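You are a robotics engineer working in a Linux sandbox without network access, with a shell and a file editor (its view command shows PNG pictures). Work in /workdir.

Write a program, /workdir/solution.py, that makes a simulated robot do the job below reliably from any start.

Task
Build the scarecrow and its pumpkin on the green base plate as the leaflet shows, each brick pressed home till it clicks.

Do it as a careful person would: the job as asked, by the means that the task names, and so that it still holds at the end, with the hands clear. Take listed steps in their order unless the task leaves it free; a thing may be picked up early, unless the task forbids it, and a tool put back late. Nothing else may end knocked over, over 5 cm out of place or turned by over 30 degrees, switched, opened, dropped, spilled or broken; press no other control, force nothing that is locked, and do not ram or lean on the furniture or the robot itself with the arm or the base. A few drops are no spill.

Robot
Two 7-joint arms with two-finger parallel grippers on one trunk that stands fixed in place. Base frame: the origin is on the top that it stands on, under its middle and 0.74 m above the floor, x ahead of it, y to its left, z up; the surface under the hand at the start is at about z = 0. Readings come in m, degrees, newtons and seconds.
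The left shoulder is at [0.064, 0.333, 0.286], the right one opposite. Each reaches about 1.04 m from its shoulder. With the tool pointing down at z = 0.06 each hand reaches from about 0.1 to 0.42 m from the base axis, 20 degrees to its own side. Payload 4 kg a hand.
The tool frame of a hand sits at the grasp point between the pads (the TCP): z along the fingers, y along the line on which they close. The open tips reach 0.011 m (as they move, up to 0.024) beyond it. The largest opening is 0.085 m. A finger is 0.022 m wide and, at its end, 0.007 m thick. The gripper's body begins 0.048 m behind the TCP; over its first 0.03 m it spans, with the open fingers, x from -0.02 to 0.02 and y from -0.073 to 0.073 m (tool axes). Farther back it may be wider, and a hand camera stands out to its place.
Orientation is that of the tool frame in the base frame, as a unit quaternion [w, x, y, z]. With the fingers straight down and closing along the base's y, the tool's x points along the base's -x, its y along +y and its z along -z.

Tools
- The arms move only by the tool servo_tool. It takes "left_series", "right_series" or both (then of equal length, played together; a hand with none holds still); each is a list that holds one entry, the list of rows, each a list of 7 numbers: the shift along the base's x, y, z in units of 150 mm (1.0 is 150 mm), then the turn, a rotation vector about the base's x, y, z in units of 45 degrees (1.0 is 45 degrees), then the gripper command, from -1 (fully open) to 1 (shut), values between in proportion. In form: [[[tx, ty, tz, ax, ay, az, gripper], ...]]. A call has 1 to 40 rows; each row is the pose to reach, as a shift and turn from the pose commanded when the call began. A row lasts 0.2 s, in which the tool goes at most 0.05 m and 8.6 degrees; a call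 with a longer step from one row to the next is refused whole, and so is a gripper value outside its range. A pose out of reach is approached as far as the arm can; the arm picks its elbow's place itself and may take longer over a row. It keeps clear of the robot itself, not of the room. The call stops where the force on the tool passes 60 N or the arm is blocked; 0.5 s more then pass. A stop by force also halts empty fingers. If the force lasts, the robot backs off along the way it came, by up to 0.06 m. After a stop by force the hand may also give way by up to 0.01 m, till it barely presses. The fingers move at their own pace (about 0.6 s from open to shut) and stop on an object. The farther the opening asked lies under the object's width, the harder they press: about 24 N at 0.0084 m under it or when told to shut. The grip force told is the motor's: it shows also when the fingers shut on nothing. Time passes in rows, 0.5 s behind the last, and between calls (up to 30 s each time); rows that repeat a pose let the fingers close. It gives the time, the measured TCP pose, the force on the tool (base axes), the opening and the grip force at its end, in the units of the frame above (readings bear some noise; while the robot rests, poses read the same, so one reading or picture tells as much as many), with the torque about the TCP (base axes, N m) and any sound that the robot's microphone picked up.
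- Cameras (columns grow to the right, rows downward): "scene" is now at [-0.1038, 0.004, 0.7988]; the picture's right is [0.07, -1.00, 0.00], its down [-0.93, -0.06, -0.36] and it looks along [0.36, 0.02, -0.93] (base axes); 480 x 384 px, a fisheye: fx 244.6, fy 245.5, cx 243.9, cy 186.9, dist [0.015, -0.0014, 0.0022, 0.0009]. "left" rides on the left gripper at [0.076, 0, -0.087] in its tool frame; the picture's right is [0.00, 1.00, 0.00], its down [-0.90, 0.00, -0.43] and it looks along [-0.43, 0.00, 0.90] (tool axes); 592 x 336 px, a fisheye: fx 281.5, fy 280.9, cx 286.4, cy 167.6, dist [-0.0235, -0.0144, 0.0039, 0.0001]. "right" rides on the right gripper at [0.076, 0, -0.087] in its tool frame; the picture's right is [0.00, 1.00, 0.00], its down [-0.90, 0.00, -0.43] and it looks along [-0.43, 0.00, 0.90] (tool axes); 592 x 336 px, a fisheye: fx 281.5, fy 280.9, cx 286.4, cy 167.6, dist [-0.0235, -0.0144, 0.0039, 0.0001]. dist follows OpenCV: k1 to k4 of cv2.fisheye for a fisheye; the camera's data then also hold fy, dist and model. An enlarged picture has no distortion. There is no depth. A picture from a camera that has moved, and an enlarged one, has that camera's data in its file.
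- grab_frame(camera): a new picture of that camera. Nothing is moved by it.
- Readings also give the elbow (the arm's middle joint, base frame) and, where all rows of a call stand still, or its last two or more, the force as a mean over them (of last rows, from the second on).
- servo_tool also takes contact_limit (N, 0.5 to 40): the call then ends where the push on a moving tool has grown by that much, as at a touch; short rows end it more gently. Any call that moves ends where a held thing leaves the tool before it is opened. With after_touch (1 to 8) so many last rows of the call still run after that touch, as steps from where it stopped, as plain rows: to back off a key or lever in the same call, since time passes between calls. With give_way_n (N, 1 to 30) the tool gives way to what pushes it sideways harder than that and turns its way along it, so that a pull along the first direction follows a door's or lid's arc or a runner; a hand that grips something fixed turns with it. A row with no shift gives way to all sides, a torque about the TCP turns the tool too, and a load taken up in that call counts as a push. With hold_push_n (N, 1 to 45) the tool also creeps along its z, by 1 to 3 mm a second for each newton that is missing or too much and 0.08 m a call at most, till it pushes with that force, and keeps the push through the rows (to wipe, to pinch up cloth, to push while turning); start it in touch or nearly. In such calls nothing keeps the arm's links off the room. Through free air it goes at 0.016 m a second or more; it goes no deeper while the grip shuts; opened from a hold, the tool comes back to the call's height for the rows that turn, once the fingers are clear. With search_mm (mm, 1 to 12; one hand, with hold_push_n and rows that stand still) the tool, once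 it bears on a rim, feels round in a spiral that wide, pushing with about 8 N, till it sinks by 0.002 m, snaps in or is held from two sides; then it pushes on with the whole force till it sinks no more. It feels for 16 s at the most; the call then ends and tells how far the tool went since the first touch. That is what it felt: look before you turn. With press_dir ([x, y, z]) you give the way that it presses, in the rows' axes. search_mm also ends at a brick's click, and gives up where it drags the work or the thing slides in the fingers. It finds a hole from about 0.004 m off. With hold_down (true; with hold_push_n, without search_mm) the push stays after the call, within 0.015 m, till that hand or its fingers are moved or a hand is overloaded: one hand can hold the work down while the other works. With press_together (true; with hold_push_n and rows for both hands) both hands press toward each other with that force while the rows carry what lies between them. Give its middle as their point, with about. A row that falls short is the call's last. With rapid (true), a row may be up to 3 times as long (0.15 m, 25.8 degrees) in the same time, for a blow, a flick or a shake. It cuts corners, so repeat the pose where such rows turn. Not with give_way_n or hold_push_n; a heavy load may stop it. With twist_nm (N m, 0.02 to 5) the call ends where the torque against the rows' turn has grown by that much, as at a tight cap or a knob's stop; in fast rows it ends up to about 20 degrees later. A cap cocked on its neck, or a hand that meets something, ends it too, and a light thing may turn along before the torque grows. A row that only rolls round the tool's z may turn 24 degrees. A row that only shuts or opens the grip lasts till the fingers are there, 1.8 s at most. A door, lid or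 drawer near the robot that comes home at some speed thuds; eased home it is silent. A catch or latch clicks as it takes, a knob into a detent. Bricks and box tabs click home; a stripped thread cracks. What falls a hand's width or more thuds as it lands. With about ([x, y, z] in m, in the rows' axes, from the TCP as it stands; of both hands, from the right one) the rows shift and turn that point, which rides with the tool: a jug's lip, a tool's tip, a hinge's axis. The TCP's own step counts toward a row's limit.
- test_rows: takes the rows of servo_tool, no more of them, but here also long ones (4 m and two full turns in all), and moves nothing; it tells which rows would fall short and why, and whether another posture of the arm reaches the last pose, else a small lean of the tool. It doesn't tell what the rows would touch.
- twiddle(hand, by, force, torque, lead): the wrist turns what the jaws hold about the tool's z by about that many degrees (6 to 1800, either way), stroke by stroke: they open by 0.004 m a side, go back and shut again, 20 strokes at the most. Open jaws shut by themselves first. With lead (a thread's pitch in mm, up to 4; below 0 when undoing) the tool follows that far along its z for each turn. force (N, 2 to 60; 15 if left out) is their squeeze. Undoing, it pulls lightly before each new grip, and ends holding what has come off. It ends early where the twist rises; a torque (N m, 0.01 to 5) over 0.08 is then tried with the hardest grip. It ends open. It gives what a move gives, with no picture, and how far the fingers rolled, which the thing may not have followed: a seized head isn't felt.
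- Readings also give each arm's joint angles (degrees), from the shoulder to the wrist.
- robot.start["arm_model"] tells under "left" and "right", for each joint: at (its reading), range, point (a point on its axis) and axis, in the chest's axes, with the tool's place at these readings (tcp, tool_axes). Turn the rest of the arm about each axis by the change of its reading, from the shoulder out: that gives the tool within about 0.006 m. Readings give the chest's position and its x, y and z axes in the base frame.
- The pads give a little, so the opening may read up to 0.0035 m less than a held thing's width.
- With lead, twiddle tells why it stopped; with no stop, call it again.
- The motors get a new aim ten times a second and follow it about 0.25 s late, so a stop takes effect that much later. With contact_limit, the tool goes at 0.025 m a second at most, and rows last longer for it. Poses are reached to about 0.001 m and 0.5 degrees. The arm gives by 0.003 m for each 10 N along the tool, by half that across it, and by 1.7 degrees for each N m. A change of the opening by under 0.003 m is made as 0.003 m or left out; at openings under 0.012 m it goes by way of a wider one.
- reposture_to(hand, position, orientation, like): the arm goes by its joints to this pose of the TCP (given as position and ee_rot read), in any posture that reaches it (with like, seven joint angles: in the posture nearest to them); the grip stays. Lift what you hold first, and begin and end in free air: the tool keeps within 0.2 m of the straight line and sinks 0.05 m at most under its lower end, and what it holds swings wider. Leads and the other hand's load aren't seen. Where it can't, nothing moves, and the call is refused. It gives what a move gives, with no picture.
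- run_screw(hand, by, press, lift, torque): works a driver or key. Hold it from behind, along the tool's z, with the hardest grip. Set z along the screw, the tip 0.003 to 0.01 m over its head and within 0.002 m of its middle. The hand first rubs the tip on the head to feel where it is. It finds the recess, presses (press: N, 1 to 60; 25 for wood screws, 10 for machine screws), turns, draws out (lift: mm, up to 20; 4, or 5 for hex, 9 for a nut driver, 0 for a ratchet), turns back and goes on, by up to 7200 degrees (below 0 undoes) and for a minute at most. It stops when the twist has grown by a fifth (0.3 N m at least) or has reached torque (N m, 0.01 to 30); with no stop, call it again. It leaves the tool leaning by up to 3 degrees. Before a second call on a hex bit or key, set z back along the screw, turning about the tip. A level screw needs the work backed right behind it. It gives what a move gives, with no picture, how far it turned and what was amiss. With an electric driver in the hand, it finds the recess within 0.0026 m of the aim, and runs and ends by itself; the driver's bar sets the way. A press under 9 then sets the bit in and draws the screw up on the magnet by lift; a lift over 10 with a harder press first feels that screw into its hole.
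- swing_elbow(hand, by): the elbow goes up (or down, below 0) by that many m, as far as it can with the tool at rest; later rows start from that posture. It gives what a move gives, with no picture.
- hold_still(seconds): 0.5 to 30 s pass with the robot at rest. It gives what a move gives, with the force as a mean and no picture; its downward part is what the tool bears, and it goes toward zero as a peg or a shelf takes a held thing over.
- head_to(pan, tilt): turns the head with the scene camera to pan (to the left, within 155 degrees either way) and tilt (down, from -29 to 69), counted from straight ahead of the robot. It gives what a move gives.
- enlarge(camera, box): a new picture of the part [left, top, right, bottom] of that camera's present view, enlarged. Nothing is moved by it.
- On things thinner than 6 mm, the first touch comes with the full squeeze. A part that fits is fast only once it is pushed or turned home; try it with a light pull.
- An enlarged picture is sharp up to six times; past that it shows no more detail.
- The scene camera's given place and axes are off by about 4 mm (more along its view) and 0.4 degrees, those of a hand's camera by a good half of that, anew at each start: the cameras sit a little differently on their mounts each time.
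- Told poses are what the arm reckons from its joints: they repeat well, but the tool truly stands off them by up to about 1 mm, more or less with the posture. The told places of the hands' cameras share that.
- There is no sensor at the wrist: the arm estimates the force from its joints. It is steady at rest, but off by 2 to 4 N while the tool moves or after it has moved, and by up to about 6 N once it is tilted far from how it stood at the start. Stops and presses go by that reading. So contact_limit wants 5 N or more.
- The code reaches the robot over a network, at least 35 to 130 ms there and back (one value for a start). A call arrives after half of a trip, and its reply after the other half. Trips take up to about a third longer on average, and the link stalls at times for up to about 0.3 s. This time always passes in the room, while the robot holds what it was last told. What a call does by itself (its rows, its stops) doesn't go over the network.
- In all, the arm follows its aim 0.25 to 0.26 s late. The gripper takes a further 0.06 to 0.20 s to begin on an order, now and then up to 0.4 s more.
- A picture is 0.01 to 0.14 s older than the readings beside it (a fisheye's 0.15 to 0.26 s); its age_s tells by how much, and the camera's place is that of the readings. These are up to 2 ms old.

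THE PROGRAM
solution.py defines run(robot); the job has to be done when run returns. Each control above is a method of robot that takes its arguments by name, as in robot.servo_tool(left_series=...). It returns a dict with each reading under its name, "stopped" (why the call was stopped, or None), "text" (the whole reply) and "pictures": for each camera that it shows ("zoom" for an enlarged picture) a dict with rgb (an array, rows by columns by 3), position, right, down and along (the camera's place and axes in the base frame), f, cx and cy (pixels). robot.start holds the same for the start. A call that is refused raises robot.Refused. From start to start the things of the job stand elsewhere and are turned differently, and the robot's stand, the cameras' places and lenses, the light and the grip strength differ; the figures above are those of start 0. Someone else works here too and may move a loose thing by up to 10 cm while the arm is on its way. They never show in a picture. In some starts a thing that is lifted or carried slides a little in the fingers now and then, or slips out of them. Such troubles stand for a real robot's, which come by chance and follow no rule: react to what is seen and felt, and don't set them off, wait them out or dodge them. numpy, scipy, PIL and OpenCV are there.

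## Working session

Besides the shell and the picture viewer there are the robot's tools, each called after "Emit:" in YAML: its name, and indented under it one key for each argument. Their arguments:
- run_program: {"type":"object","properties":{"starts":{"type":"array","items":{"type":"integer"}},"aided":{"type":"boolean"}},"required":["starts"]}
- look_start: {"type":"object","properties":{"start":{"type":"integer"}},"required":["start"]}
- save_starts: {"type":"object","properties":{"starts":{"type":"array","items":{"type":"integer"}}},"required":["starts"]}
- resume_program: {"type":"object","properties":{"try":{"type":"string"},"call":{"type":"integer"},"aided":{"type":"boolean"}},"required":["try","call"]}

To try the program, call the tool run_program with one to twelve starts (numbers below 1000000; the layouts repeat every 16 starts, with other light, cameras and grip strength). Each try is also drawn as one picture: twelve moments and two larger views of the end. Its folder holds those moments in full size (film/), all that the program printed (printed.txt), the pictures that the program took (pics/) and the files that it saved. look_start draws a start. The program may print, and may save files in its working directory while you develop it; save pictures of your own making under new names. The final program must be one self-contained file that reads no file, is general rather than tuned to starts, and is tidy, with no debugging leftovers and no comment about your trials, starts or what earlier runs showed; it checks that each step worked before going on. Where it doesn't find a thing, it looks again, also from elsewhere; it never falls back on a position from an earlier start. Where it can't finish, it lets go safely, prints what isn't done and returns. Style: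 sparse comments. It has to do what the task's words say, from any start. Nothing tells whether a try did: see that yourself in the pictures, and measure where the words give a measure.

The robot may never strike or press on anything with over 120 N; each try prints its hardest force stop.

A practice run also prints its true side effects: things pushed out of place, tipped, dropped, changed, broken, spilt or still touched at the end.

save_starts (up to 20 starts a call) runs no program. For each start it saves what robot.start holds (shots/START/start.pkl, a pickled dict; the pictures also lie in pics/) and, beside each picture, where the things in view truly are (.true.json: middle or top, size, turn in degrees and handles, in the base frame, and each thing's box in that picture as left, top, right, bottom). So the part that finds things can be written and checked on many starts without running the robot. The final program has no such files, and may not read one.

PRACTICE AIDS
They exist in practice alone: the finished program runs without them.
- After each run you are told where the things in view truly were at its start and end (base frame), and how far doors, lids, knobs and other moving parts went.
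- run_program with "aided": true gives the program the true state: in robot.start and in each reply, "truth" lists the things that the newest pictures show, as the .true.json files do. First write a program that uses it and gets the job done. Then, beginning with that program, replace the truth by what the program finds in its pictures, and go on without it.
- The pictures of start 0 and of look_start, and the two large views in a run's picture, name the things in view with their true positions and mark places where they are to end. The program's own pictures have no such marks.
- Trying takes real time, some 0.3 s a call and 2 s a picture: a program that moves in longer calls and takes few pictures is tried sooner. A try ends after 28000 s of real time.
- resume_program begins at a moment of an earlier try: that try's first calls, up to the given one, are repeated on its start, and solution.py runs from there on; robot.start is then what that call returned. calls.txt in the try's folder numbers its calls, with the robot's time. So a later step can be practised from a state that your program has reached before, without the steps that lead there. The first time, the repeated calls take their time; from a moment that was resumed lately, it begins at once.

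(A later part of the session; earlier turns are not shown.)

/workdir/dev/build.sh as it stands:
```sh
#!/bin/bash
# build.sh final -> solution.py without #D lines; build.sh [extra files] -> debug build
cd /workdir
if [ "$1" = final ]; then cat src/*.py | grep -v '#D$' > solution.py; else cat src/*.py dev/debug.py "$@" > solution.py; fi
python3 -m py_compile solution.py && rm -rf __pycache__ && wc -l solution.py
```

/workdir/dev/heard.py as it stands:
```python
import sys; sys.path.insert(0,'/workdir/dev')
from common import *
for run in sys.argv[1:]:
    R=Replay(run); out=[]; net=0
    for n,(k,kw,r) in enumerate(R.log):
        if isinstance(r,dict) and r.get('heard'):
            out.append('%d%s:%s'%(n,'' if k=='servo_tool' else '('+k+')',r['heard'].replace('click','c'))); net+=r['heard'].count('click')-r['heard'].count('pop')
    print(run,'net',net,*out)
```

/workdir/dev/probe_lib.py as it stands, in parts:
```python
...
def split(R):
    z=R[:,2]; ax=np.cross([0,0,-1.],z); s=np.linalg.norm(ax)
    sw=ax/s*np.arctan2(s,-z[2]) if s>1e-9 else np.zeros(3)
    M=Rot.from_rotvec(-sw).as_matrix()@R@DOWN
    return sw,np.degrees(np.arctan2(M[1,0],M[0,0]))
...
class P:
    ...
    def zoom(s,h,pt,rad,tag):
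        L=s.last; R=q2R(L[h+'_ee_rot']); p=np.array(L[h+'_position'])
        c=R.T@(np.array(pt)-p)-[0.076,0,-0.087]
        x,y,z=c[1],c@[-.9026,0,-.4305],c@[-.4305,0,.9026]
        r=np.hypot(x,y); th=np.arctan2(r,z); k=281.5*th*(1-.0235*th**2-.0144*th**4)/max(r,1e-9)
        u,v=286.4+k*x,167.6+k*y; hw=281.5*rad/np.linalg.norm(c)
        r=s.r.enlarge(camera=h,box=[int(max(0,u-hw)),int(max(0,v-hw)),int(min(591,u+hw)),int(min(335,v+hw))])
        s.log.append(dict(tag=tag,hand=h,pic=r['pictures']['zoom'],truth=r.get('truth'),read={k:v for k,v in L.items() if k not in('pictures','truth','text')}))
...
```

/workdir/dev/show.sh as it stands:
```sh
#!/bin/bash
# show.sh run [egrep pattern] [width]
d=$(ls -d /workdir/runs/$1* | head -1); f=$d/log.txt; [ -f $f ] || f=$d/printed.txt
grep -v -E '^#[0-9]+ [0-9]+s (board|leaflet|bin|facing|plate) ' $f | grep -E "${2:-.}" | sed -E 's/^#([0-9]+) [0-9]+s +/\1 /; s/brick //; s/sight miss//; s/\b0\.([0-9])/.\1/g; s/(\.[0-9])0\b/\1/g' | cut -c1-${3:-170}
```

```bash
cd /workdir; export OMP_NUM_THREADS=1 OPENBLAS_NUM_THREADS=1; python3 dev/heard.py 048_start157 048_start158 048_start159 048_start160 048_start165 048_start167 048_start171 048_start172; grep -h "one stud\|BUG" runs/048*/log.txt; dev/show.sh 048_start160 . 170 | sed -n '/^25[0-9]/,/^29[0-9]/p' | head -40; ls start0/pics; ls | head -30
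```

```text
048_start157 net 13 57:c 89:c 117:c 146:c 213:c 264:c 311:c 339:c 374:c 402:c 430:c 466:c 495:c
048_start158 net 13 50:c 78:c 108:c 135:c 179:c 223:c 266:c 298:c 326:c 371:c 416:c 446:c 490:c
048_start159 net 13 56:c 113:c 142:c 170:c 215:c 241:c 267:c 302:c 328:c 354:c 381:c 408:c 436:c
048_start160 net 13 54:c 86:c 118:c 146:c 197:c 252:c 332:c 356:c 385:c 411:c 458:c 507:c 537:c
048_start165 net 13 59:c 99:c 125:c 168:c 196:c 224:c 264:c 287:c 319:c 345:c 371:c 416:c 477:c
048_start167 net 13 59:c 111:c 138:c 165:c 216:c 260:c 302:c 326:c 370:c 393:c 419:c 445:c 493:c
048_start171 net 13 51:c 132:c 173:c 201:c 233:c 278:c 303:c 332:c 358:c 384:c 410:c 455:c 489:c
048_start172 net 13 50:c 83:c 110:c 135:c 177:c 202:c 248:c 273:c 298:c 325:c 383:c 417:c 447:c
252 press .0:0 2.3:-0 4.4:-0 5.1:2 5.1:7 5.2:12 5.2:16 5.4:21 5.6:23 | side [.8 1.0] moved [.9 .3] CLICK
253 felt -.1
254 plan right red 2x8 [310 52 19] -> arms cost .25 tilt .0 w 47
260 seen [1.06 .43 .2] z 9.07 lean .12 merit 2.01
260 plan right red 2x8 [311 52 19] -> arms cost .28 tilt .12 w 47
263 > F [.1 -1.0 2.1] z 53.7 w 47.2 ["stopped in row 5 (right hand): the force on the tool changed by as much as was asked; the commanded pose now lies on the row's line,
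264 > F [.0 -.5 -.3] z 53.8 w 47.2 ["stopped in row 3 (right hand): the force on the tool changed by as much as was asked; the commanded pose now lies on the row's line, 
265 !! the fingers met something at the red 2x8 brick
265 plan left red 2x8 [311 52 19] -> arms cost .65 tilt .12 w 47
273 !! the red 2x8 is not where it was
288 green [352 -178 11] .56
288 green [351 -178 14] .55
288 7 orange round 104,72 0 .83; orange round 168,63 0 .79; red 2x8 274,88 0 .74; yellow 2x2 391,-82 0 .73; black 2x4 plate 327,-451 1 .72; yellow 2x2 56,153 0 .7; black 
288 plan left red 2x8 [274 89 19] -> arms cost .65 tilt .0 w 47
292 seen [-1.57 -.55 .45] z 9.26 lean .17 merit 1.98
000_left.json
000_left.png
000_right.json
000_right.png
000_scene.json
000_scene.png
dev
pics
runs
shots
solution.py
src
start0
```

View /workdir/runs/048_start172/film.png

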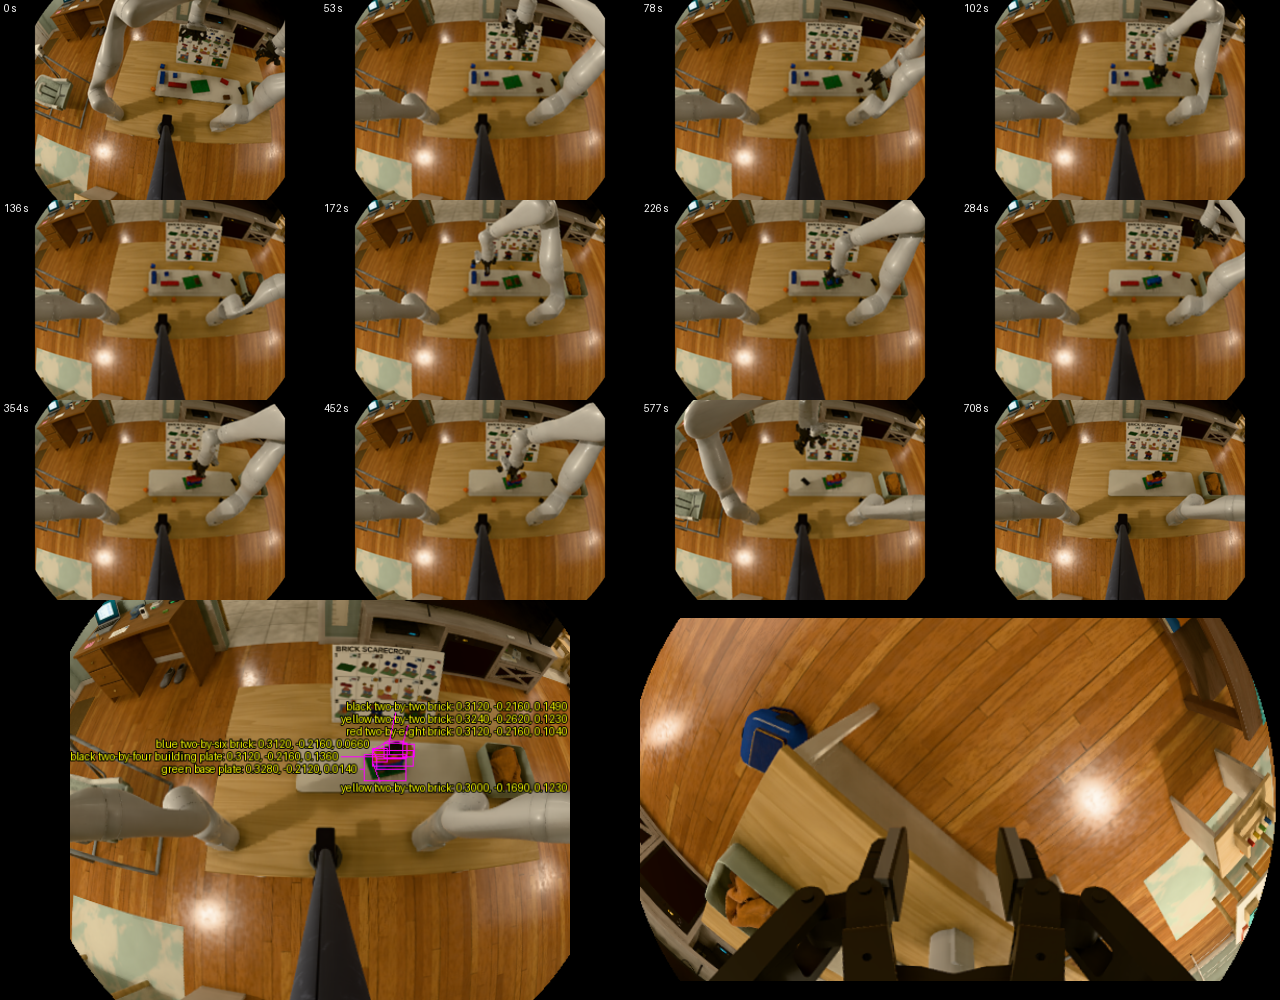

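```bash
cd /workdir; ls pics dev | head -80; ls runs | head -12; ls runs/001*/pics runs/002*/pics 2>/dev/null | head -50
```

```text
dev:
build.sh
common.py
debug.py
ed.py
engage_stats.py
fits.py
heard.py
hips.py
mkfresh.py
mkresume.py
pics.py
probe2.py
probe_dither.py
probe_flip.py
probe_lib.py
probe_peck.py
probe_search.py
probe_stiff.py
probe_survey.py
seq.py
show.sh
showfit.py
t_alias.py
t_alias2.py
t_flip.py
t_plan.py
t_runs.py
t_stuck.py
t_survey.py
upto.py

pics:
002_start6
003_start6
005_start8
006_start8
007_start8
008_start12
009_start3
010_start4
011_start16
011_start17
011_start18
011_start19
runs/002_start6/pics:
000_left.json
000_left.png
000_right.json
000_right.png
000_scene.json
000_scene.png
002_left.json
002_left.png
003_zoom.json
003_zoom.png
004_zoom.json
004_zoom.png
005_zoom.json
005_zoom.png
006_zoom.json
006_zoom.png
007_zoom.json
007_zoom.png
010_zoom.json
010_zoom.png
```

```bash
cd /workdir; ls runs/001*; ls runs/001*/pics | head -40; python3 - <<'E'
import cv2,glob,numpy as np
fs=sorted(glob.glob('/workdir/runs/001*/pics/*zoom.png')+glob.glob('/workdir/runs/002_start6/pics/*zoom.png'))
print(len(fs))
ims=[]
for f in fs[:24]:
    im=cv2.resize(cv2.imread(f),(250,250)); cv2.putText(im,f.split('/')[-3][:3]+' '+f.split('/')[-1][:3],(5,20),0,.6,(0,0,255),2); ims.append(im)
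while len(ims)%6: ims.append(ims[0]*0)
cv2.imwrite('/tmp/m.png',np.vstack([np.hstack(ims[i:i+6]) for i in range(0,len(ims),6)]))
E
```

```text
6ls: cannot access 'runs/001*': No such file or directory
ls: cannot access 'runs/001*/pics': No such file or directory
```

View /tmp/m.png

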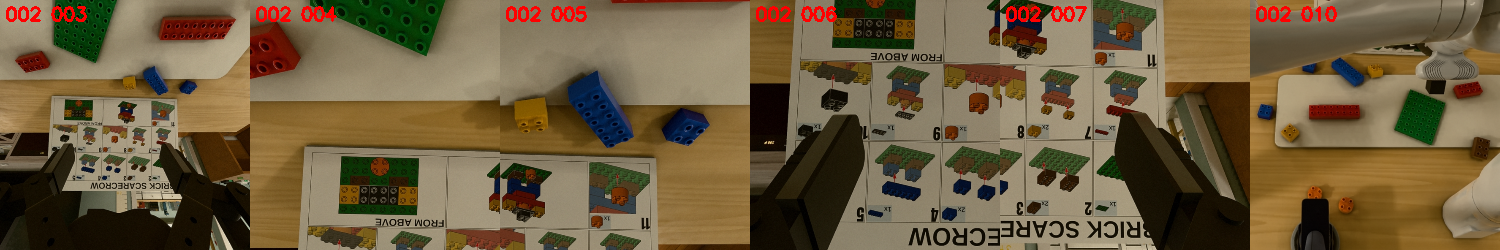

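```bash
cd /workdir; python3 - <<'E'
import cv2,glob,numpy as np
ims=[cv2.resize(cv2.imread(f'/workdir/runs/002_start6/pics/00{k}_zoom.png')[::-1,::-1],(800,800),interpolation=cv2.INTER_CUBIC) for k in (7,6,5,4)]
im=np.vstack([np.hstack(ims[:2]),np.hstack(ims[2:])[:400]])
cv2.imwrite('/tmp/m.png',(255*(im/255.)**.7).astype(np.uint8))
E
```

```text
(no output)
```

View /tmp/m.png

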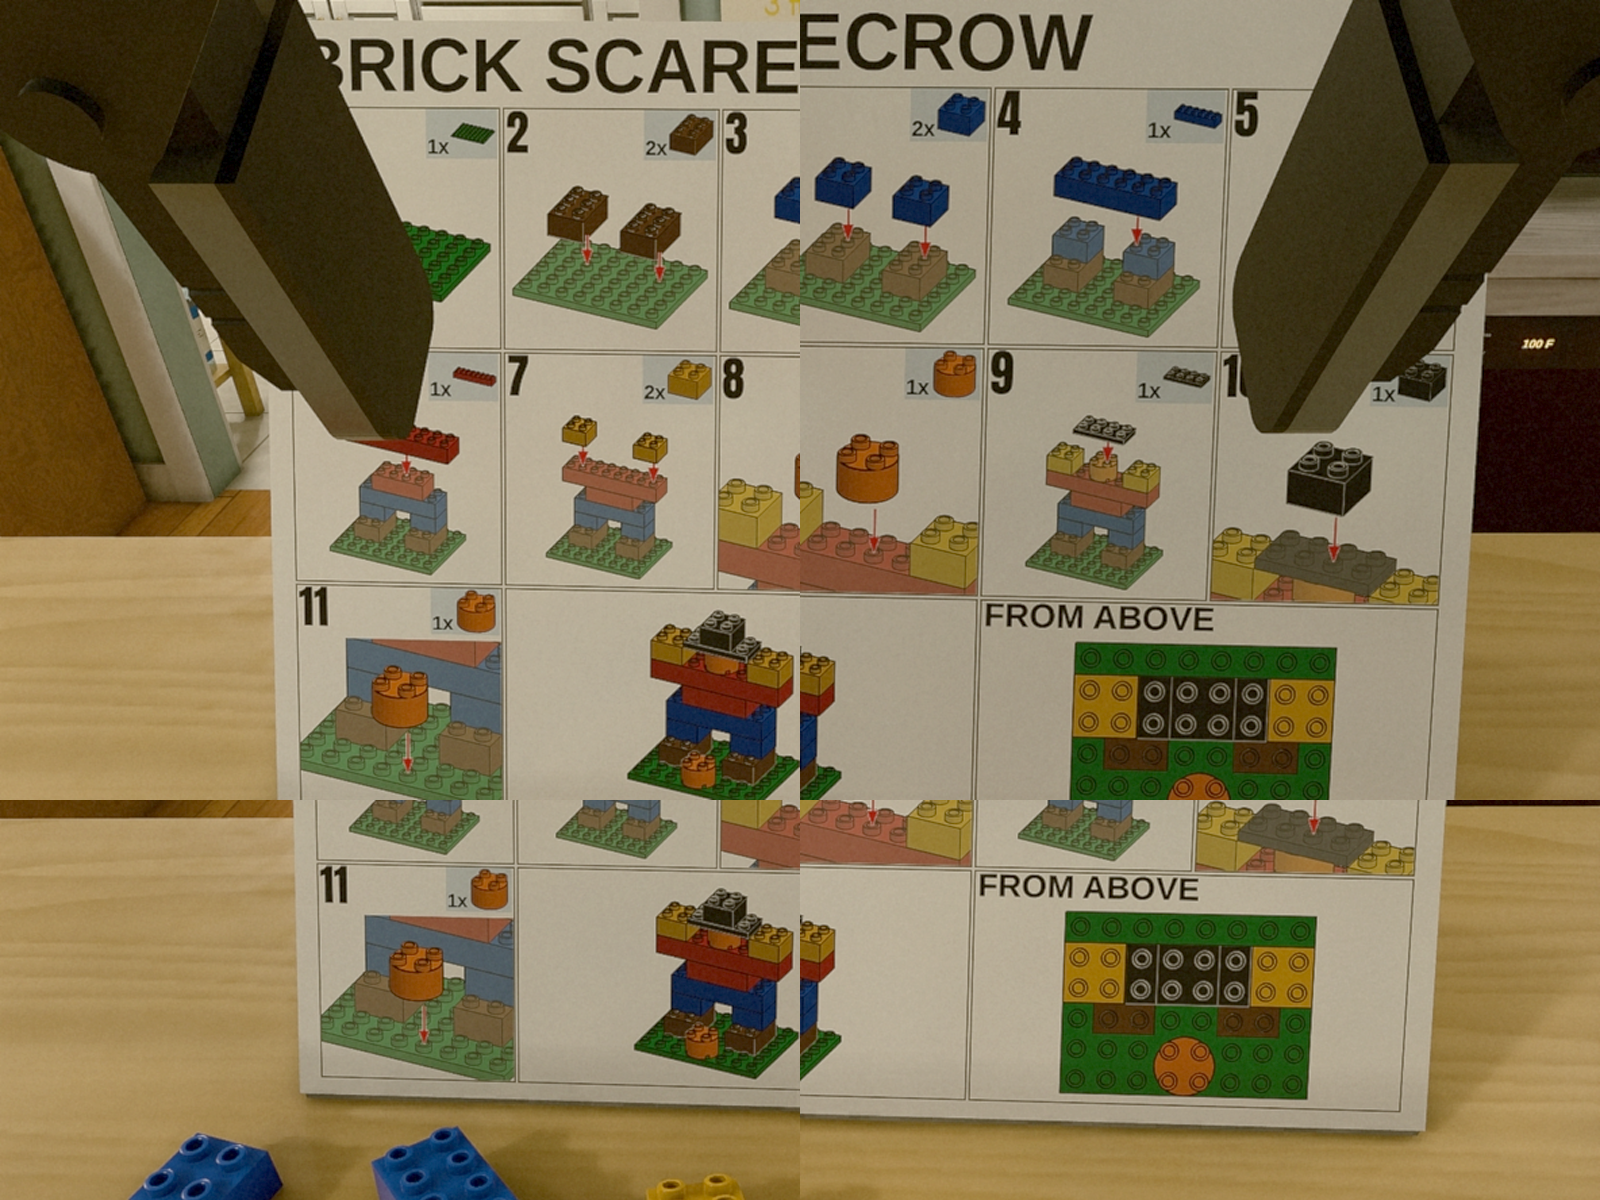

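```bash
cd /workdir; dev/build.sh final; grep -n "note\|spy\|open(\|#D" solution.py | head; cp solution.py dev/final_1.py; md5sum solution.py
```

```text
2429 solution.py
2319:        """Puts things right after a joint was heard to come apart: notes what has come off and presses the rest."""
cbbf539646b0b8bef851308f4838284c  solution.py
```

Emit:
run_program:
  starts: [2000,2001,2002,2003,2004,2005,2006,2007,2008,2009,2010,2011]

```text
start 2000: the program ran to its end; ended at 772 s after 538 calls; force stops 0; side effects: none; picture: runs/049_start2000/film.png
truly, at the start (base frame, m): green base plate middle [0.351, -0.178, 0.014], turned -174.0 degrees; brown two-by-three brick middle [0.233, -0.381, 0.021], turned 104.0 degrees; brown two-by-three brick middle [0.226, -0.291, 0.021], turned -56.0 degrees; blue two-by-two brick middle [0.396, 0.022, 0.021], turned -100.0 degrees; blue two-by-two brick middle [0.384, 0.23, 0.012], turned -83.0 degrees; blue two-by-six brick middle [0.445, 0.142, 0.019], turned -166.0 degrees; red two-by-four brick middle [0.383, -0.345, 0.021], turned -71.0 degrees; red two-by-eight brick middle [0.31, 0.052, 0.021], turned 90.0 degrees; yellow two-by-two brick middle [0.391, -0.082, 0.021], turned -17.0 degrees; yellow two-by-two brick middle [0.055, 0.152, 0.012], turned -171.0 degrees; orange round brick middle [0.168, 0.063, 0.012], turned -134.0 degrees; black two-by-four building plate middle [0.328, -0.451, 0.014], turned -5.0 degrees; black two-by-two brick middle [0.233, -0.484, 0.012], turned 165.0 degrees; orange round brick middle [0.104, 0.071, 0.012], turned 96.0 degrees; orange t-shirt middle [0.317, -0.642, 0.033], its own corners (two of the hem, then the upper outer ends) [[0.262, -0.673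, 0.006], [0.273, -0.607, 0.006], [0.298, -0.558, 0.008], [0.345, -0.666, 0.005]], the middle of its top edge [0.317, -0.58, 0.031], 21% lying open; small laundry bin middle [0.305, -0.635, 0.038], turned -90.0 degrees
truly, at the end (base frame, m): green base plate middle [0.351, -0.175, 0.014], turned -174.0 degrees; brown two-by-three brick middle [0.32, -0.187, 0.027], turned 96.0 degrees; brown two-by-three brick middle [0.384, -0.18, 0.027], turned -84.0 degrees; blue two-by-two brick middle [0.321, -0.195, 0.046], turned -84.0 degrees; blue two-by-two brick middle [0.385, -0.188, 0.046], turned -84.0 degrees; blue two-by-six brick middle [0.353, -0.191, 0.066], turned -174.0 degrees; red two-by-four brick middle [0.353, -0.191, 0.085], turned 6.0 degrees; red two-by-eight brick middle [0.353, -0.191, 0.104], turned 6.0 degrees; yellow two-by-two brick middle [0.305, -0.196, 0.123], turned 6.0 degrees; yellow two-by-two brick middle [0.401, -0.186, 0.123], turned -174.0 degrees; orange round brick middle [0.348, -0.144, 0.027], turned 6.0 degrees; black two-by-four building plate middle [0.353, -0.19, 0.136], turned 6.0 degrees; black two-by-two brick middle [0.353, -0.19, 0.149], turned -174.0 degrees; orange round brick middle [0.353, -0.191, 0.123], turned 96.0 degrees

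start 2001: the program ran to its end; ended at 664 s after 423 calls; force stops 0; side effects: none; picture: runs/049_start2001/film.png
truly, at the start (base frame, m): green base plate middle [0.324, -0.221, 0.014], turned -78.0 degrees; brown two-by-three brick middle [0.188, -0.555, 0.012], turned 9.0 degrees; brown two-by-three brick middle [0.254, -0.419, 0.021], turned 176.0 degrees; blue two-by-two brick middle [0.444, 0.049, 0.016], turned -2.0 degrees; blue two-by-two brick middle [0.377, 0.049, 0.021], turned 159.0 degrees; blue two-by-six brick middle [0.436, -0.057, 0.02], turned 43.0 degrees; red two-by-four brick middle [0.311, -0.38, 0.021], turned 87.0 degrees; red two-by-eight brick middle [0.31, -0.048, 0.021], turned 90.0 degrees; yellow two-by-two brick middle [0.466, -0.249, 0.012], turned 46.0 degrees; yellow two-by-two brick middle [0.126, -0.037, 0.012], turned -168.0 degrees; orange round brick middle [0.25, 0.005, 0.021], turned 90.0 degrees; black two-by-four building plate middle [0.364, -0.397, 0.014], turned 79.0 degrees; black two-by-two brick middle [0.187, -0.39, 0.012], turned 135.0 degrees; orange round brick middle [0.186, 0.114, 0.012], turned -149.0 degrees; orange t-shirt middle [0.317, -0.742, 0.033], its own corners (two of the hem, then the upper outer ends) [[0.262, -0.773, 0.006], [0.273, -0.707, 0.006], [0.298, -0.658, 0.008], [0.345, -0.766, 0.005]], the middle of its top edge [0.317, -0.68, 0.031], 21% lying open; small laundry bin middle [0.305, -0.735, 0.038], turned -90.0 degrees
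truly, at the end (base frame, m): green base plate middle [0.328, -0.219, 0.014], turned -78.0 degrees; brown two-by-three brick middle [0.313, -0.189, 0.027], turned 12.0 degrees; brown two-by-three brick middle [0.326, -0.252, 0.027], turned -168.0 degrees; blue two-by-two brick middle [0.319, -0.253, 0.046], turned 12.0 degrees; blue two-by-two brick middle [0.305, -0.191, 0.046], turned -168.0 degrees; blue two-by-six brick middle [0.312, -0.222, 0.066], turned 102.0 degrees; red two-by-four brick middle [0.312, -0.222, 0.085], turned 102.0 degrees; red two-by-eight brick middle [0.312, -0.222, 0.104], turned 102.0 degrees; yellow two-by-two brick middle [0.322, -0.269, 0.123], turned 12.0 degrees; yellow two-by-two brick middle [0.302, -0.175, 0.123], turned -168.0 degrees; orange round brick middle [0.312, -0.222, 0.123], turned 102.0 degrees; black two-by-four building plate middle [0.312, -0.222, 0.136], turned 102.0 degrees; black two-by-two brick middle [0.312, -0.222, 0.149], turned 102.0 degrees; orange round brick middle [0.359, -0.212, 0.027], turned -167.0 degrees

start 2002: the program ran to its end; ended at 814 s after 564 calls; force stops 0; side effects: none; picture: runs/049_start2002/film.png
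truly, at the start (base frame, m): green base plate middle [0.323, -0.24, 0.014], turned 93.0 degrees; brown two-by-three brick middle [0.136, -0.468, 0.012], turned -3.0 degrees; brown two-by-three brick middle [0.186, -0.387, 0.012], turned -79.0 degrees; blue two-by-two brick middle [0.453, 0.035, 0.016], turned 152.0 degrees; blue two-by-two brick middle [0.374, 0.122, 0.016], turned 51.0 degrees; blue two-by-six brick middle [0.401, -0.059, 0.021], turned -129.0 degrees; red two-by-four brick middle [0.437, -0.429, 0.019], turned 178.0 degrees; red two-by-eight brick middle [0.31, -0.048, 0.021], turned 90.0 degrees; yellow two-by-two brick middle [0.344, -0.341, 0.021], turned 13.0 degrees; yellow two-by-two brick middle [0.167, -0.079, 0.012], turned -130.0 degrees; orange round brick middle [0.238, -0.075, 0.021], turned -132.0 degrees; black two-by-four building plate middle [0.331, -0.542, 0.014], turned 111.0 degrees; black two-by-two brick middle [0.246, -0.579, 0.016], turned -77.0 degrees; orange round brick middle [0.131, 0.031, 0.012], turned 46.0 degrees; scarecrow leaflet middle [0.588, -0.165, 0.133], turned -88.0 degrees; orange t-shirt middle [0.317, -0.742, 0.033], its own corners (two of the hem, then the upper outer ends) [[0.262, -0.773, 0.006], [0.273, -0.707, 0.006], [0.298, -0.658, 0.008], [0.344, -0.766, 0.005]], the middle of its top edge [0.317, -0.68, 0.031], 21% lying open
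truly, at the end (base frame, m): green base plate middle [0.321, -0.239, 0.014], turned 93.0 degrees; brown two-by-three brick middle [0.311, -0.208, 0.027], turned 3.0 degrees; brown two-by-three brick middle [0.314, -0.272, 0.027], turned 3.0 degrees; blue two-by-two brick middle [0.303, -0.208, 0.046], turned 93.0 degrees; blue two-by-two brick middle [0.306, -0.272, 0.046], turned 93.0 degrees; blue two-by-six brick middle [0.305, -0.24, 0.066], turned -87.0 degrees; red two-by-four brick middle [0.304, -0.24, 0.085], turned 93.0 degrees; red two-by-eight brick middle [0.304, -0.24, 0.104], turned 93.0 degrees; yellow two-by-two brick middle [0.302, -0.192, 0.124], turned 3.0 degrees; yellow two-by-two brick middle [0.306, -0.288, 0.123], turned -177.0 degrees; orange round brick middle [0.304, -0.24, 0.123], turned -177.0 degrees; black two-by-four building plate middle [0.304, -0.24, 0.136], turned 93.0 degrees; black two-by-two brick middle [0.304, -0.24, 0.149], turned -87.0 degrees; orange round brick middle [0.353, -0.238, 0.027], turned 93.0 degrees
The hips was pressed quite down, but no click was heard.

start 2003: the program ran to its end; ended at 670 s after 442 calls; force stops 0; side effects: none; picture: runs/049_start2003/film.png
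truly, at the start (base frame, m): green base plate middle [0.324, 0.092, 0.014], turned -26.0 degrees; brown two-by-three brick middle [0.203, -0.165, 0.017], turned 2.0 degrees; brown two-by-three brick middle [0.094, -0.017, 0.012], turned 57.0 degrees; blue two-by-two brick middle [0.361, 0.338, 0.021], turned -95.0 degrees; blue two-by-two brick middle [0.443, 0.476, 0.017], turned 2.0 degrees; blue two-by-six brick middle [0.28, 0.519, 0.018], turned 132.0 degrees; red two-by-four brick middle [0.441, -0.048, 0.018], turned -62.0 degrees; red two-by-eight brick middle [0.31, 0.352, 0.021], turned 90.0 degrees; yellow two-by-two brick middle [0.441, 0.072, 0.018], turned -114.0 degrees; yellow two-by-two brick middle [0.257, 0.357, 0.021], turned -49.0 degrees; orange round brick middle [0.189, 0.53, 0.012], turned 28.0 degrees; black two-by-four building plate middle [0.339, -0.07, 0.014], turned -102.0 degrees; black two-by-two brick middle [0.168, 0.015, 0.012], turned 42.0 degrees; orange round brick middle [0.155, 0.386, 0.012], turned 88.0 degrees; scarecrow leaflet middle [0.592, 0.196, 0.133], turned -89.0 degrees; brick play board middle [0.325, 0.17, 0.005], turned -90.0 degrees
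truly, at the end (base frame, m): green base plate middle [0.324, 0.094, 0.014], turned -27.0 degrees; brown two-by-three brick middle [0.349, 0.072, 0.027], turned -117.0 degrees; brown two-by-three brick middle [0.292, 0.101, 0.027], turned 63.0 degrees; blue two-by-two brick middle [0.345, 0.065, 0.046], turned -117.0 degrees; blue two-by-two brick middle [0.288, 0.094, 0.046], turned -27.0 degrees; blue two-by-six brick middle [0.317, 0.08, 0.066], turned 153.0 degrees; red two-by-four brick middle [0.317, 0.08, 0.085], turned -27.0 degrees; red two-by-eight brick middle [0.317, 0.08, 0.104], turned 153.0 degrees; yellow two-by-two brick middle [0.36, 0.058, 0.123], turned -116.0 degrees; yellow two-by-two brick middle [0.274, 0.101, 0.123], turned -27.0 degrees; orange round brick middle [0.317, 0.08, 0.123], turned -27.0 degrees; black two-by-four building plate middle [0.317, 0.08, 0.136], turned -27.0 degrees; black two-by-two brick middle [0.317, 0.08, 0.149], turned 64.0 degrees; orange round brick middle [0.338, 0.122, 0.027], turned 154.0 degrees

start 2004: the program ran to its end; ended at 685 s after 444 calls; force stops 0; side effects: none; picture: runs/049_start2004/film.png
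truly, at the start (base frame, m): green base plate middle [0.359, -0.19, 0.014], turned 11.0 degrees; brown two-by-three brick middle [0.256, -0.543, 0.021], turned -94.0 degrees; brown two-by-three brick middle [0.043, -0.445, 0.012], turned 169.0 degrees; blue two-by-two brick middle [0.444, -0.065, 0.017], turned 131.0 degrees; blue two-by-two brick middle [0.348, 0.125, 0.012], turned -117.0 degrees; blue two-by-six brick middle [0.439, 0.021, 0.019], turned -130.0 degrees; red two-by-four brick middle [0.359, -0.457, 0.021], turned -168.0 degrees; red two-by-eight brick middle [0.31, -0.048, 0.021], turned 90.0 degrees; yellow two-by-two brick middle [0.397, -0.289, 0.021], turned -82.0 degrees; yellow two-by-two brick middle [0.206, 0.022, 0.017], turned 89.0 degrees; orange round brick middle [0.227, 0.105, 0.016], turned 117.0 degrees; black two-by-four building plate middle [0.308, -0.542, 0.014], turned 89.0 degrees; black two-by-two brick middle [0.187, -0.403, 0.012], turned -50.0 degrees; orange round brick middle [0.154, -0.079, 0.012], turned 175.0 degrees; orange t-shirt middle [0.317, -0.742, 0.033], its own corners (two of the hem, then the upper outer ends) [[0.262, -0.773, 0.006], [0.273, -0.707, 0.006], [0.298, -0.658, 0.008], [0.344, -0.766, 0.005]], the middle of its top edge [0.317, -0.68, 0.031], 21% lying open; scarecrow leaflet middle [0.612, -0.138, 0.133], turned -94.0 degrees
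truly, at the end (base frame, m): green base plate middle [0.36, -0.192, 0.014], turned 10.0 degrees; brown two-by-three brick middle [0.392, -0.194, 0.027], turned -80.0 degrees; brown two-by-three brick middle [0.329, -0.205, 0.027], turned -80.0 degrees; blue two-by-two brick middle [0.394, -0.202, 0.046], turned 100.0 degrees; blue two-by-two brick middle [0.331, -0.213, 0.046], turned -80.0 degrees; blue two-by-six brick middle [0.362, -0.208, 0.066], turned -170.0 degrees; red two-by-four brick middle [0.362, -0.208, 0.085], turned -170.0 degrees; red two-by-eight brick middle [0.362, -0.208, 0.104], turned 10.0 degrees; yellow two-by-two brick middle [0.409, -0.2, 0.123], turned -80.0 degrees; yellow two-by-two brick middle [0.315, -0.216, 0.123], turned 100.0 degrees; orange round brick middle [0.362, -0.208, 0.123], turned 100.0 degrees; black two-by-four building plate middle [0.362, -0.208, 0.136], turned 10.0 degrees; black two-by-two brick middle [0.362, -0.208, 0.149], turned -80.0 degrees; orange round brick middle [0.354, -0.16, 0.027], turned -170.0 degrees

start 2005: the program ran to its end; ended at 1478 s after 791 calls; force stops 0; side effects: none; picture: runs/049_start2005/film.png
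truly, at the start (base frame, m): green base plate middle [0.333, -0.207, 0.014], turned 120.0 degrees; brown two-by-three brick middle [0.211, -0.529, 0.019], turned -164.0 degrees; brown two-by-three brick middle [0.087, -0.426, 0.012], turned -38.0 degrees; blue two-by-two brick middle [0.44, 0.0, 0.018], turned -37.0 degrees; blue two-by-two brick middle [0.292, 0.083, 0.021], turned -85.0 degrees; blue two-by-six brick middle [0.385, 0.106, 0.019], turned -14.0 degrees; red two-by-four brick middle [0.311, -0.381, 0.021], turned 87.0 degrees; red two-by-eight brick middle [0.31, -0.048, 0.021], turned 90.0 degrees; yellow two-by-two brick middle [0.465, -0.286, 0.012], turned -16.0 degrees; yellow two-by-two brick middle [0.218, 0.129, 0.012], turned -94.0 degrees; orange round brick middle [0.231, 0.077, 0.021], turned -15.0 degrees; black two-by-four building plate middle [0.365, -0.465, 0.014], turned -79.0 degrees; black two-by-two brick middle [0.213, -0.444, 0.019], turned 58.0 degrees; orange round brick middle [0.133, -0.037, 0.012], turned -43.0 degrees; scarecrow leaflet middle [0.619, -0.189, 0.133], turned -92.0 degrees; orange t-shirt middle [0.317, -0.742, 0.033], its own corners (two of the hem, then the upper outer ends) [[0.262, -0.773, 0.006], [0.273, -0.707, 0.006], [0.298, -0.658, 0.008], [0.344, -0.766, 0.005]], the middle of its top edge [0.317, -0.68, 0.031], 21% lying open
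truly, at the end (base frame, m): green base plate middle [0.331, -0.208, 0.014], turned 121.0 degrees; brown two-by-three brick middle [0.321, -0.176, 0.027], turned -149.0 degrees; brown two-by-three brick middle [0.354, -0.231, 0.027], turned 31.0 degrees; blue two-by-two brick middle [0.361, -0.227, 0.046], turned -59.0 degrees; blue two-by-two brick middle [0.328, -0.172, 0.046], turned -59.0 degrees; blue two-by-six brick middle [0.345, -0.199, 0.066], turned -59.0 degrees; red two-by-four brick middle [0.345, -0.2, 0.085], turned 121.0 degrees; red two-by-eight brick middle [0.344, -0.2, 0.104], turned 121.0 degrees; yellow two-by-two brick middle [0.369, -0.241, 0.123], turned -59.0 degrees; yellow two-by-two brick middle [0.32, -0.158, 0.123], turned -59.0 degrees; orange round brick middle [0.231, 0.077, 0.021], turned -15.0 degrees; black two-by-four building plate middle [0.344, -0.2, 0.136], turned -59.0 degrees; black two-by-two brick middle [0.344, -0.2, 0.149], turned 31.0 degrees; orange round brick middle [0.344, -0.2, 0.123], turned -59.0 degrees
Not finished: the pumpkin could not be set. Still to be set: pumpkin.

start 2006: the program ran to its end; ended at 792 s after 506 calls; force stops 0; side effects: none; picture: runs/049_start2006/film.png
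truly, at the start (base frame, m): green base plate middle [0.302, -0.267, 0.014], turned -25.0 degrees; brown two-by-three brick middle [0.137, -0.464, 0.012], turned -155.0 degrees; brown two-by-three brick middle [0.213, -0.397, 0.019], turned 163.0 degrees; blue two-by-two brick middle [0.458, 0.016, 0.012], turned -106.0 degrees; blue two-by-two brick middle [0.315, 0.128, 0.012], turned 167.0 degrees; blue two-by-six brick middle [0.433, -0.087, 0.02], turned -140.0 degrees; red two-by-four brick middle [0.375, -0.401, 0.021], turned 101.0 degrees; red two-by-eight brick middle [0.31, -0.048, 0.021], turned 90.0 degrees; yellow two-by-two brick middle [0.437, -0.163, 0.019], turned 15.0 degrees; yellow two-by-two brick middle [0.253, 0.062, 0.021], turned 48.0 degrees; orange round brick middle [0.081, -0.069, 0.012], turned -104.0 degrees; black two-by-four building plate middle [0.327, -0.553, 0.014], turned -57.0 degrees; black two-by-two brick middle [0.246, -0.573, 0.017], turned 155.0 degrees; orange round brick middle [0.105, 0.001, 0.012], turned 153.0 degrees; scarecrow leaflet middle [0.598, -0.208, 0.133], turned -92.0 degrees; brick play board middle [0.325, -0.23, 0.005], turned -90.0 degrees
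truly, at the end (base frame, m): green base plate middle [0.3, -0.267, 0.014], turned -27.0 degrees; brown two-by-three brick middle [0.267, -0.259, 0.027], turned -117.0 degrees; brown two-by-three brick middle [0.325, -0.288, 0.027], turned -117.0 degrees; blue two-by-two brick middle [0.321, -0.295, 0.046], turned -116.0 degrees; blue two-by-two brick middle [0.264, -0.267, 0.046], turned 153.0 degrees; blue two-by-six brick middle [0.293, -0.281, 0.066], turned 153.0 degrees; red two-by-four brick middle [0.293, -0.281, 0.085], turned 153.0 degrees; red two-by-eight brick middle [0.293, -0.281, 0.104], turned 153.0 degrees; yellow two-by-two brick middle [0.25, -0.259, 0.123], turned -116.0 degrees; yellow two-by-two brick middle [0.335, -0.302, 0.123], turned 63.0 degrees; black two-by-four building plate middle [0.292, -0.281, 0.136], turned -27.0 degrees; black two-by-two brick middle [0.292, -0.281, 0.149], turned 153.0 degrees; orange round brick middle [0.314, -0.238, 0.027], turned -117.0 degrees

start 2007: the program ran to its end; ended at 702 s after 456 calls; force stops 0; side effects: none; picture: runs/049_start2007/film.png
truly, at the start (base frame, m): green base plate middle [0.354, -0.147, 0.014], turned 83.0 degrees; brown two-by-three brick middle [0.116, -0.443, 0.012], turned 102.0 degrees; brown two-by-three brick middle [0.156, -0.294, 0.012], turned -163.0 degrees; blue two-by-two brick middle [0.374, 0.011, 0.021], turned 64.0 degrees; blue two-by-two brick middle [0.46, 0.04, 0.012], turned -2.0 degrees; blue two-by-six brick middle [0.383, 0.226, 0.018], turned 87.0 degrees; red two-by-four brick middle [0.313, -0.331, 0.021], turned -94.0 degrees; red two-by-eight brick middle [0.31, 0.052, 0.021], turned 90.0 degrees; yellow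 two-by-two brick middle [0.448, -0.07, 0.017], turned -140.0 degrees; yellow two-by-two brick middle [0.092, 0.167, 0.012], turned 131.0 degrees; orange round brick middle [0.126, 0.031, 0.012], turned -13.0 degrees; black two-by-four building plate middle [0.391, -0.375, 0.014], turned -91.0 degrees; black two-by-two brick middle [0.26, -0.311, 0.021], turned -159.0 degrees; orange round brick middle [0.206, 0.052, 0.016], turned -86.0 degrees; scarecrow leaflet middle [0.603, -0.088, 0.133], turned -92.0 degrees; orange t-shirt middle [0.317, -0.642, 0.033], its own corners (two of the hem, then the upper outer ends) [[0.262, -0.673, 0.006], [0.273, -0.607, 0.006], [0.298, -0.558, 0.008], [0.344, -0.666, 0.005]], the middle of its top edge [0.317, -0.58, 0.031], 21% lying open
truly, at the end (base frame, m): green base plate middle [0.355, -0.147, 0.014], turned 83.0 degrees; brown two-by-three brick middle [0.351, -0.114, 0.027], turned 173.0 degrees; brown two-by-three brick middle [0.343, -0.178, 0.027], turned 173.0 degrees; blue two-by-two brick middle [0.343, -0.113, 0.046], turned 83.0 degrees; blue two-by-two brick middle [0.335, -0.177, 0.046], turned -7.0 degrees; blue two-by-six brick middle [0.339, -0.145, 0.066], turned 83.0 degrees; red two-by-four brick middle [0.339, -0.145, 0.085], turned -97.0 degrees; red two-by-eight brick middle [0.339, -0.145, 0.104], turned 83.0 degrees; yellow two-by-two brick middle [0.344, -0.097, 0.123], turned -96.0 degrees; yellow two-by-two brick middle [0.333, -0.193, 0.123], turned 173.0 degrees; orange round brick middle [0.387, -0.151, 0.027], turned -7.0 degrees; black two-by-four building plate middle [0.339, -0.145, 0.136], turned -96.0 degrees; black two-by-two brick middle [0.339, -0.145, 0.149], turned 174.0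 degrees; orange round brick middle [0.339, -0.145, 0.123], turned -97.0 degrees

start 2008: the simulator could not run this start; take another

start 2009: the program ran to its end; ended at 827 s after 565 calls; force stops 0; side effects: none; picture: runs/049_start2009/film.png
truly, at the start (base frame, m): green base plate middle [0.348, -0.233, 0.014], turned -153.0 degrees; brown two-by-three brick middle [0.188, -0.426, 0.012], turned -109.0 degrees; brown two-by-three brick middle [0.091, -0.477, 0.012], turned 172.0 degrees; blue two-by-two brick middle [0.456, -0.055, 0.012], turned -166.0 degrees; blue two-by-two brick middle [0.369, -0.054, 0.021], turned 131.0 degrees; blue two-by-six brick middle [0.405, 0.113, 0.018], turned -28.0 degrees; red two-by-four brick middle [0.386, -0.537, 0.021], turned -119.0 degrees; red two-by-eight brick middle [0.31, -0.048, 0.021], turned 90.0 degrees; yellow two-by-two brick middle [0.379, -0.362, 0.021], turned 92.0 degrees; yellow two-by-two brick middle [0.102, -0.049, 0.012], turned -72.0 degrees; orange round brick middle [0.188, 0.111, 0.012], turned 164.0 degrees; black two-by-four building plate middle [0.291, -0.506, 0.014], turned -156.0 degrees; black two-by-two brick middle [0.207, -0.559, 0.012], turned -69.0 degrees; orange round brick middle [0.189, 0.033, 0.012], turned 86.0 degrees; orange t-shirt middle [0.317, -0.742, 0.033], its own corners (two of the hem, then the upper outer ends) [[0.262, -0.773, 0.006], [0.273, -0.707, 0.006], [0.298, -0.658, 0.008], [0.344, -0.766, 0.005]], the middle of its top edge [0.317, -0.68, 0.031], 21% lying open; small laundry bin middle [0.305, -0.735, 0.038], turned -90.0 degrees
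truly, at the end (base frame, m): green base plate middle [0.347, -0.231, 0.014], turned -154.0 degrees; brown two-by-three brick middle [0.379, -0.224, 0.027], turned -64.0 degrees; brown two-by-three brick middle [0.322, -0.252, 0.027], turned -64.0 degrees; blue two-by-two brick middle [0.325, -0.26, 0.046], turned -154.0 degrees; blue two-by-two brick middle [0.383, -0.231, 0.046], turned 116.0 degrees; blue two-by-six brick middle [0.354, -0.245, 0.066], turned 26.0 degrees; red two-by-four brick middle [0.354, -0.245, 0.085], turned -154.0 degrees; red two-by-eight brick middle [0.354, -0.245, 0.104], turned 26.0 degrees; yellow two-by-two brick middle [0.397, -0.224, 0.123], turned 116.0 degrees; yellow two-by-two brick middle [0.311, -0.267, 0.123], turned -64.0 degrees; orange round brick middle [0.333, -0.202, 0.027], turned 116.0 degrees; black two-by-four building plate middle [0.354, -0.245, 0.136], turned -154.0 degrees; black two-by-two brick middle [0.354, -0.245, 0.149], turned -64.0 degrees; orange round brick middle [0.354, -0.245, 0.123], turned 116.0 degrees

start 2010: the program ran to its end; ended at 683 s after 444 calls; force stops 0; side effects: none; picture: runs/049_start2010/film.png
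truly, at the start (base frame, m): green base plate middle [0.283, -0.216, 0.014], turned 108.0 degrees; brown two-by-three brick middle [0.185, -0.564, 0.012], turned -2.0 degrees; brown two-by-three brick middle [0.074, -0.446, 0.012], turned 41.0 degrees; blue two-by-two brick middle [0.46, 0.067, 0.012], turned -30.0 degrees; blue two-by-two brick middle [0.338, 0.118, 0.017], turned -130.0 degrees; blue two-by-six brick middle [0.389, -0.002, 0.021], turned -100.0 degrees; red two-by-four brick middle [0.409, -0.45, 0.021], turned -41.0 degrees; red two-by-eight brick middle [0.31, -0.048, 0.021], turned 90.0 degrees; yellow two-by-two brick middle [0.406, -0.251, 0.021], turned -136.0 degrees; yellow two-by-two brick middle [0.256, 0.111, 0.017], turned -169.0 degrees; orange round brick middle [0.196, 0.101, 0.012], turned -105.0 degrees; black two-by-four building plate middle [0.397, -0.375, 0.014], turned -153.0 degrees; black two-by-two brick middle [0.186, -0.387, 0.012], turned -33.0 degrees; orange round brick middle [0.138, -0.02, 0.012], turned -110.0 degrees; scarecrow leaflet middle [0.568, -0.23, 0.133], turned -89.0 degrees; brick play board middle [0.325, -0.23, 0.005], turned -90.0 degrees
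truly, at the end (base frame, m): green base plate middle [0.28, -0.216, 0.014], turned 109.0 degrees; brown two-by-three brick middle [0.283, -0.249, 0.027], turned -161.0 degrees; brown two-by-three brick middle [0.262, -0.189, 0.027], turned -161.0 degrees; blue two-by-two brick middle [0.276, -0.252, 0.046], turned -71.0 degrees; blue two-by-two brick middle [0.255, -0.191, 0.046], turned -71.0 degrees; blue two-by-six brick middle [0.265, -0.221, 0.066], turned -71.0 degrees; red two-by-four brick middle [0.265, -0.221, 0.085], turned -71.0 degrees; red two-by-eight brick middle [0.265, -0.221, 0.104], turned 109.0 degrees; yellow two-by-two brick middle [0.249, -0.176, 0.123], turned -161.0 degrees; yellow two-by-two brick middle [0.281, -0.267, 0.123], turned -161.0 degrees; orange round brick middle [0.265, -0.221, 0.123], turned -161.0 degrees; black two-by-four building plate middle [0.265, -0.221, 0.136], turned -71.0 degrees; black two-by-two brick middle [0.265, -0.221, 0.149], turned -70.0 degrees; orange round brick middle [0.311, -0.206, 0.027], turned -71.0 degrees

start 2011: the program ran to its end; ended at 777 s after 496 calls; force stops 0; side effects: none; picture: runs/049_start2011/film.png
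truly, at the start (base frame, m): green base plate middle [0.314, -0.255, 0.014], turned -48.0 degrees; brown two-by-three brick middle [0.114, -0.406, 0.012], turned 177.0 degrees; brown two-by-three brick middle [0.262, -0.448, 0.021], turned 180.0 degrees; blue two-by-two brick middle [0.31, 0.073, 0.021], turned -32.0 degrees; blue two-by-two brick middle [0.411, 0.13, 0.012], turned 3.0 degrees; blue two-by-six brick middle [0.411, 0.027, 0.021], turned -107.0 degrees; red two-by-four brick middle [0.412, -0.439, 0.021], turned 115.0 degrees; red two-by-eight brick middle [0.31, -0.048, 0.021], turned 90.0 degrees; yellow two-by-two brick middle [0.46, -0.245, 0.012], turned -123.0 degrees; yellow two-by-two brick middle [0.165, 0.036, 0.012], turned -86.0 degrees; orange round brick middle [0.226, -0.032, 0.021], turned 24.0 degrees; black two-by-four building plate middle [0.314, -0.529, 0.014], turned -62.0 degrees; black two-by-two brick middle [0.186, -0.571, 0.012], turned 136.0 degrees; orange round brick middle [0.109, -0.048, 0.012], turned 144.0 degrees; scarecrow leaflet middle [0.611, -0.199, 0.133], turned -91.0 degrees; orange t-shirt middle [0.317, -0.742, 0.033], its own corners (two of the hem, then the upper outer ends) [[0.262, -0.773, 0.006], [0.273, -0.707, 0.006], [0.298, -0.658, 0.008], [0.344, -0.766, 0.005]], the middle of its top edge [0.317, -0.68, 0.031], 21% lying open
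truly, at the end (base frame, m): green base plate middle [0.313, -0.255, 0.014], turned -47.0 degrees; brown two-by-three brick middle [0.285, -0.237, 0.027], turned -137.0 degrees; brown two-by-three brick middle [0.328, -0.284, 0.027], turned -137.0 degrees; blue two-by-two brick middle [0.323, -0.289, 0.046], turned -47.0 degrees; blue two-by-two brick middle [0.279, -0.242, 0.046], turned 43.0 degrees; blue two-by-six brick middle [0.301, -0.266, 0.066], turned -47.0 degrees; red two-by-four brick middle [0.301, -0.266, 0.085], turned 133.0 degrees; red two-by-eight brick middle [0.301, -0.266, 0.104], turned 133.0 degrees; yellow two-by-two brick middle [0.268, -0.231, 0.123], turned -137.0 degrees; yellow two-by-two brick middle [0.333, -0.301, 0.123], turned -47.0 degrees; orange round brick middle [0.301, -0.266, 0.123], turned 43.0 degrees; black two-by-four building plate middle [0.301, -0.266, 0.136], turned -47.0 degrees; black two-by-two brick middle [0.301, -0.266, 0.149], turned 133.0 degrees; orange round brick middle [0.336, -0.233, 0.027], turned -137.0 degrees
```

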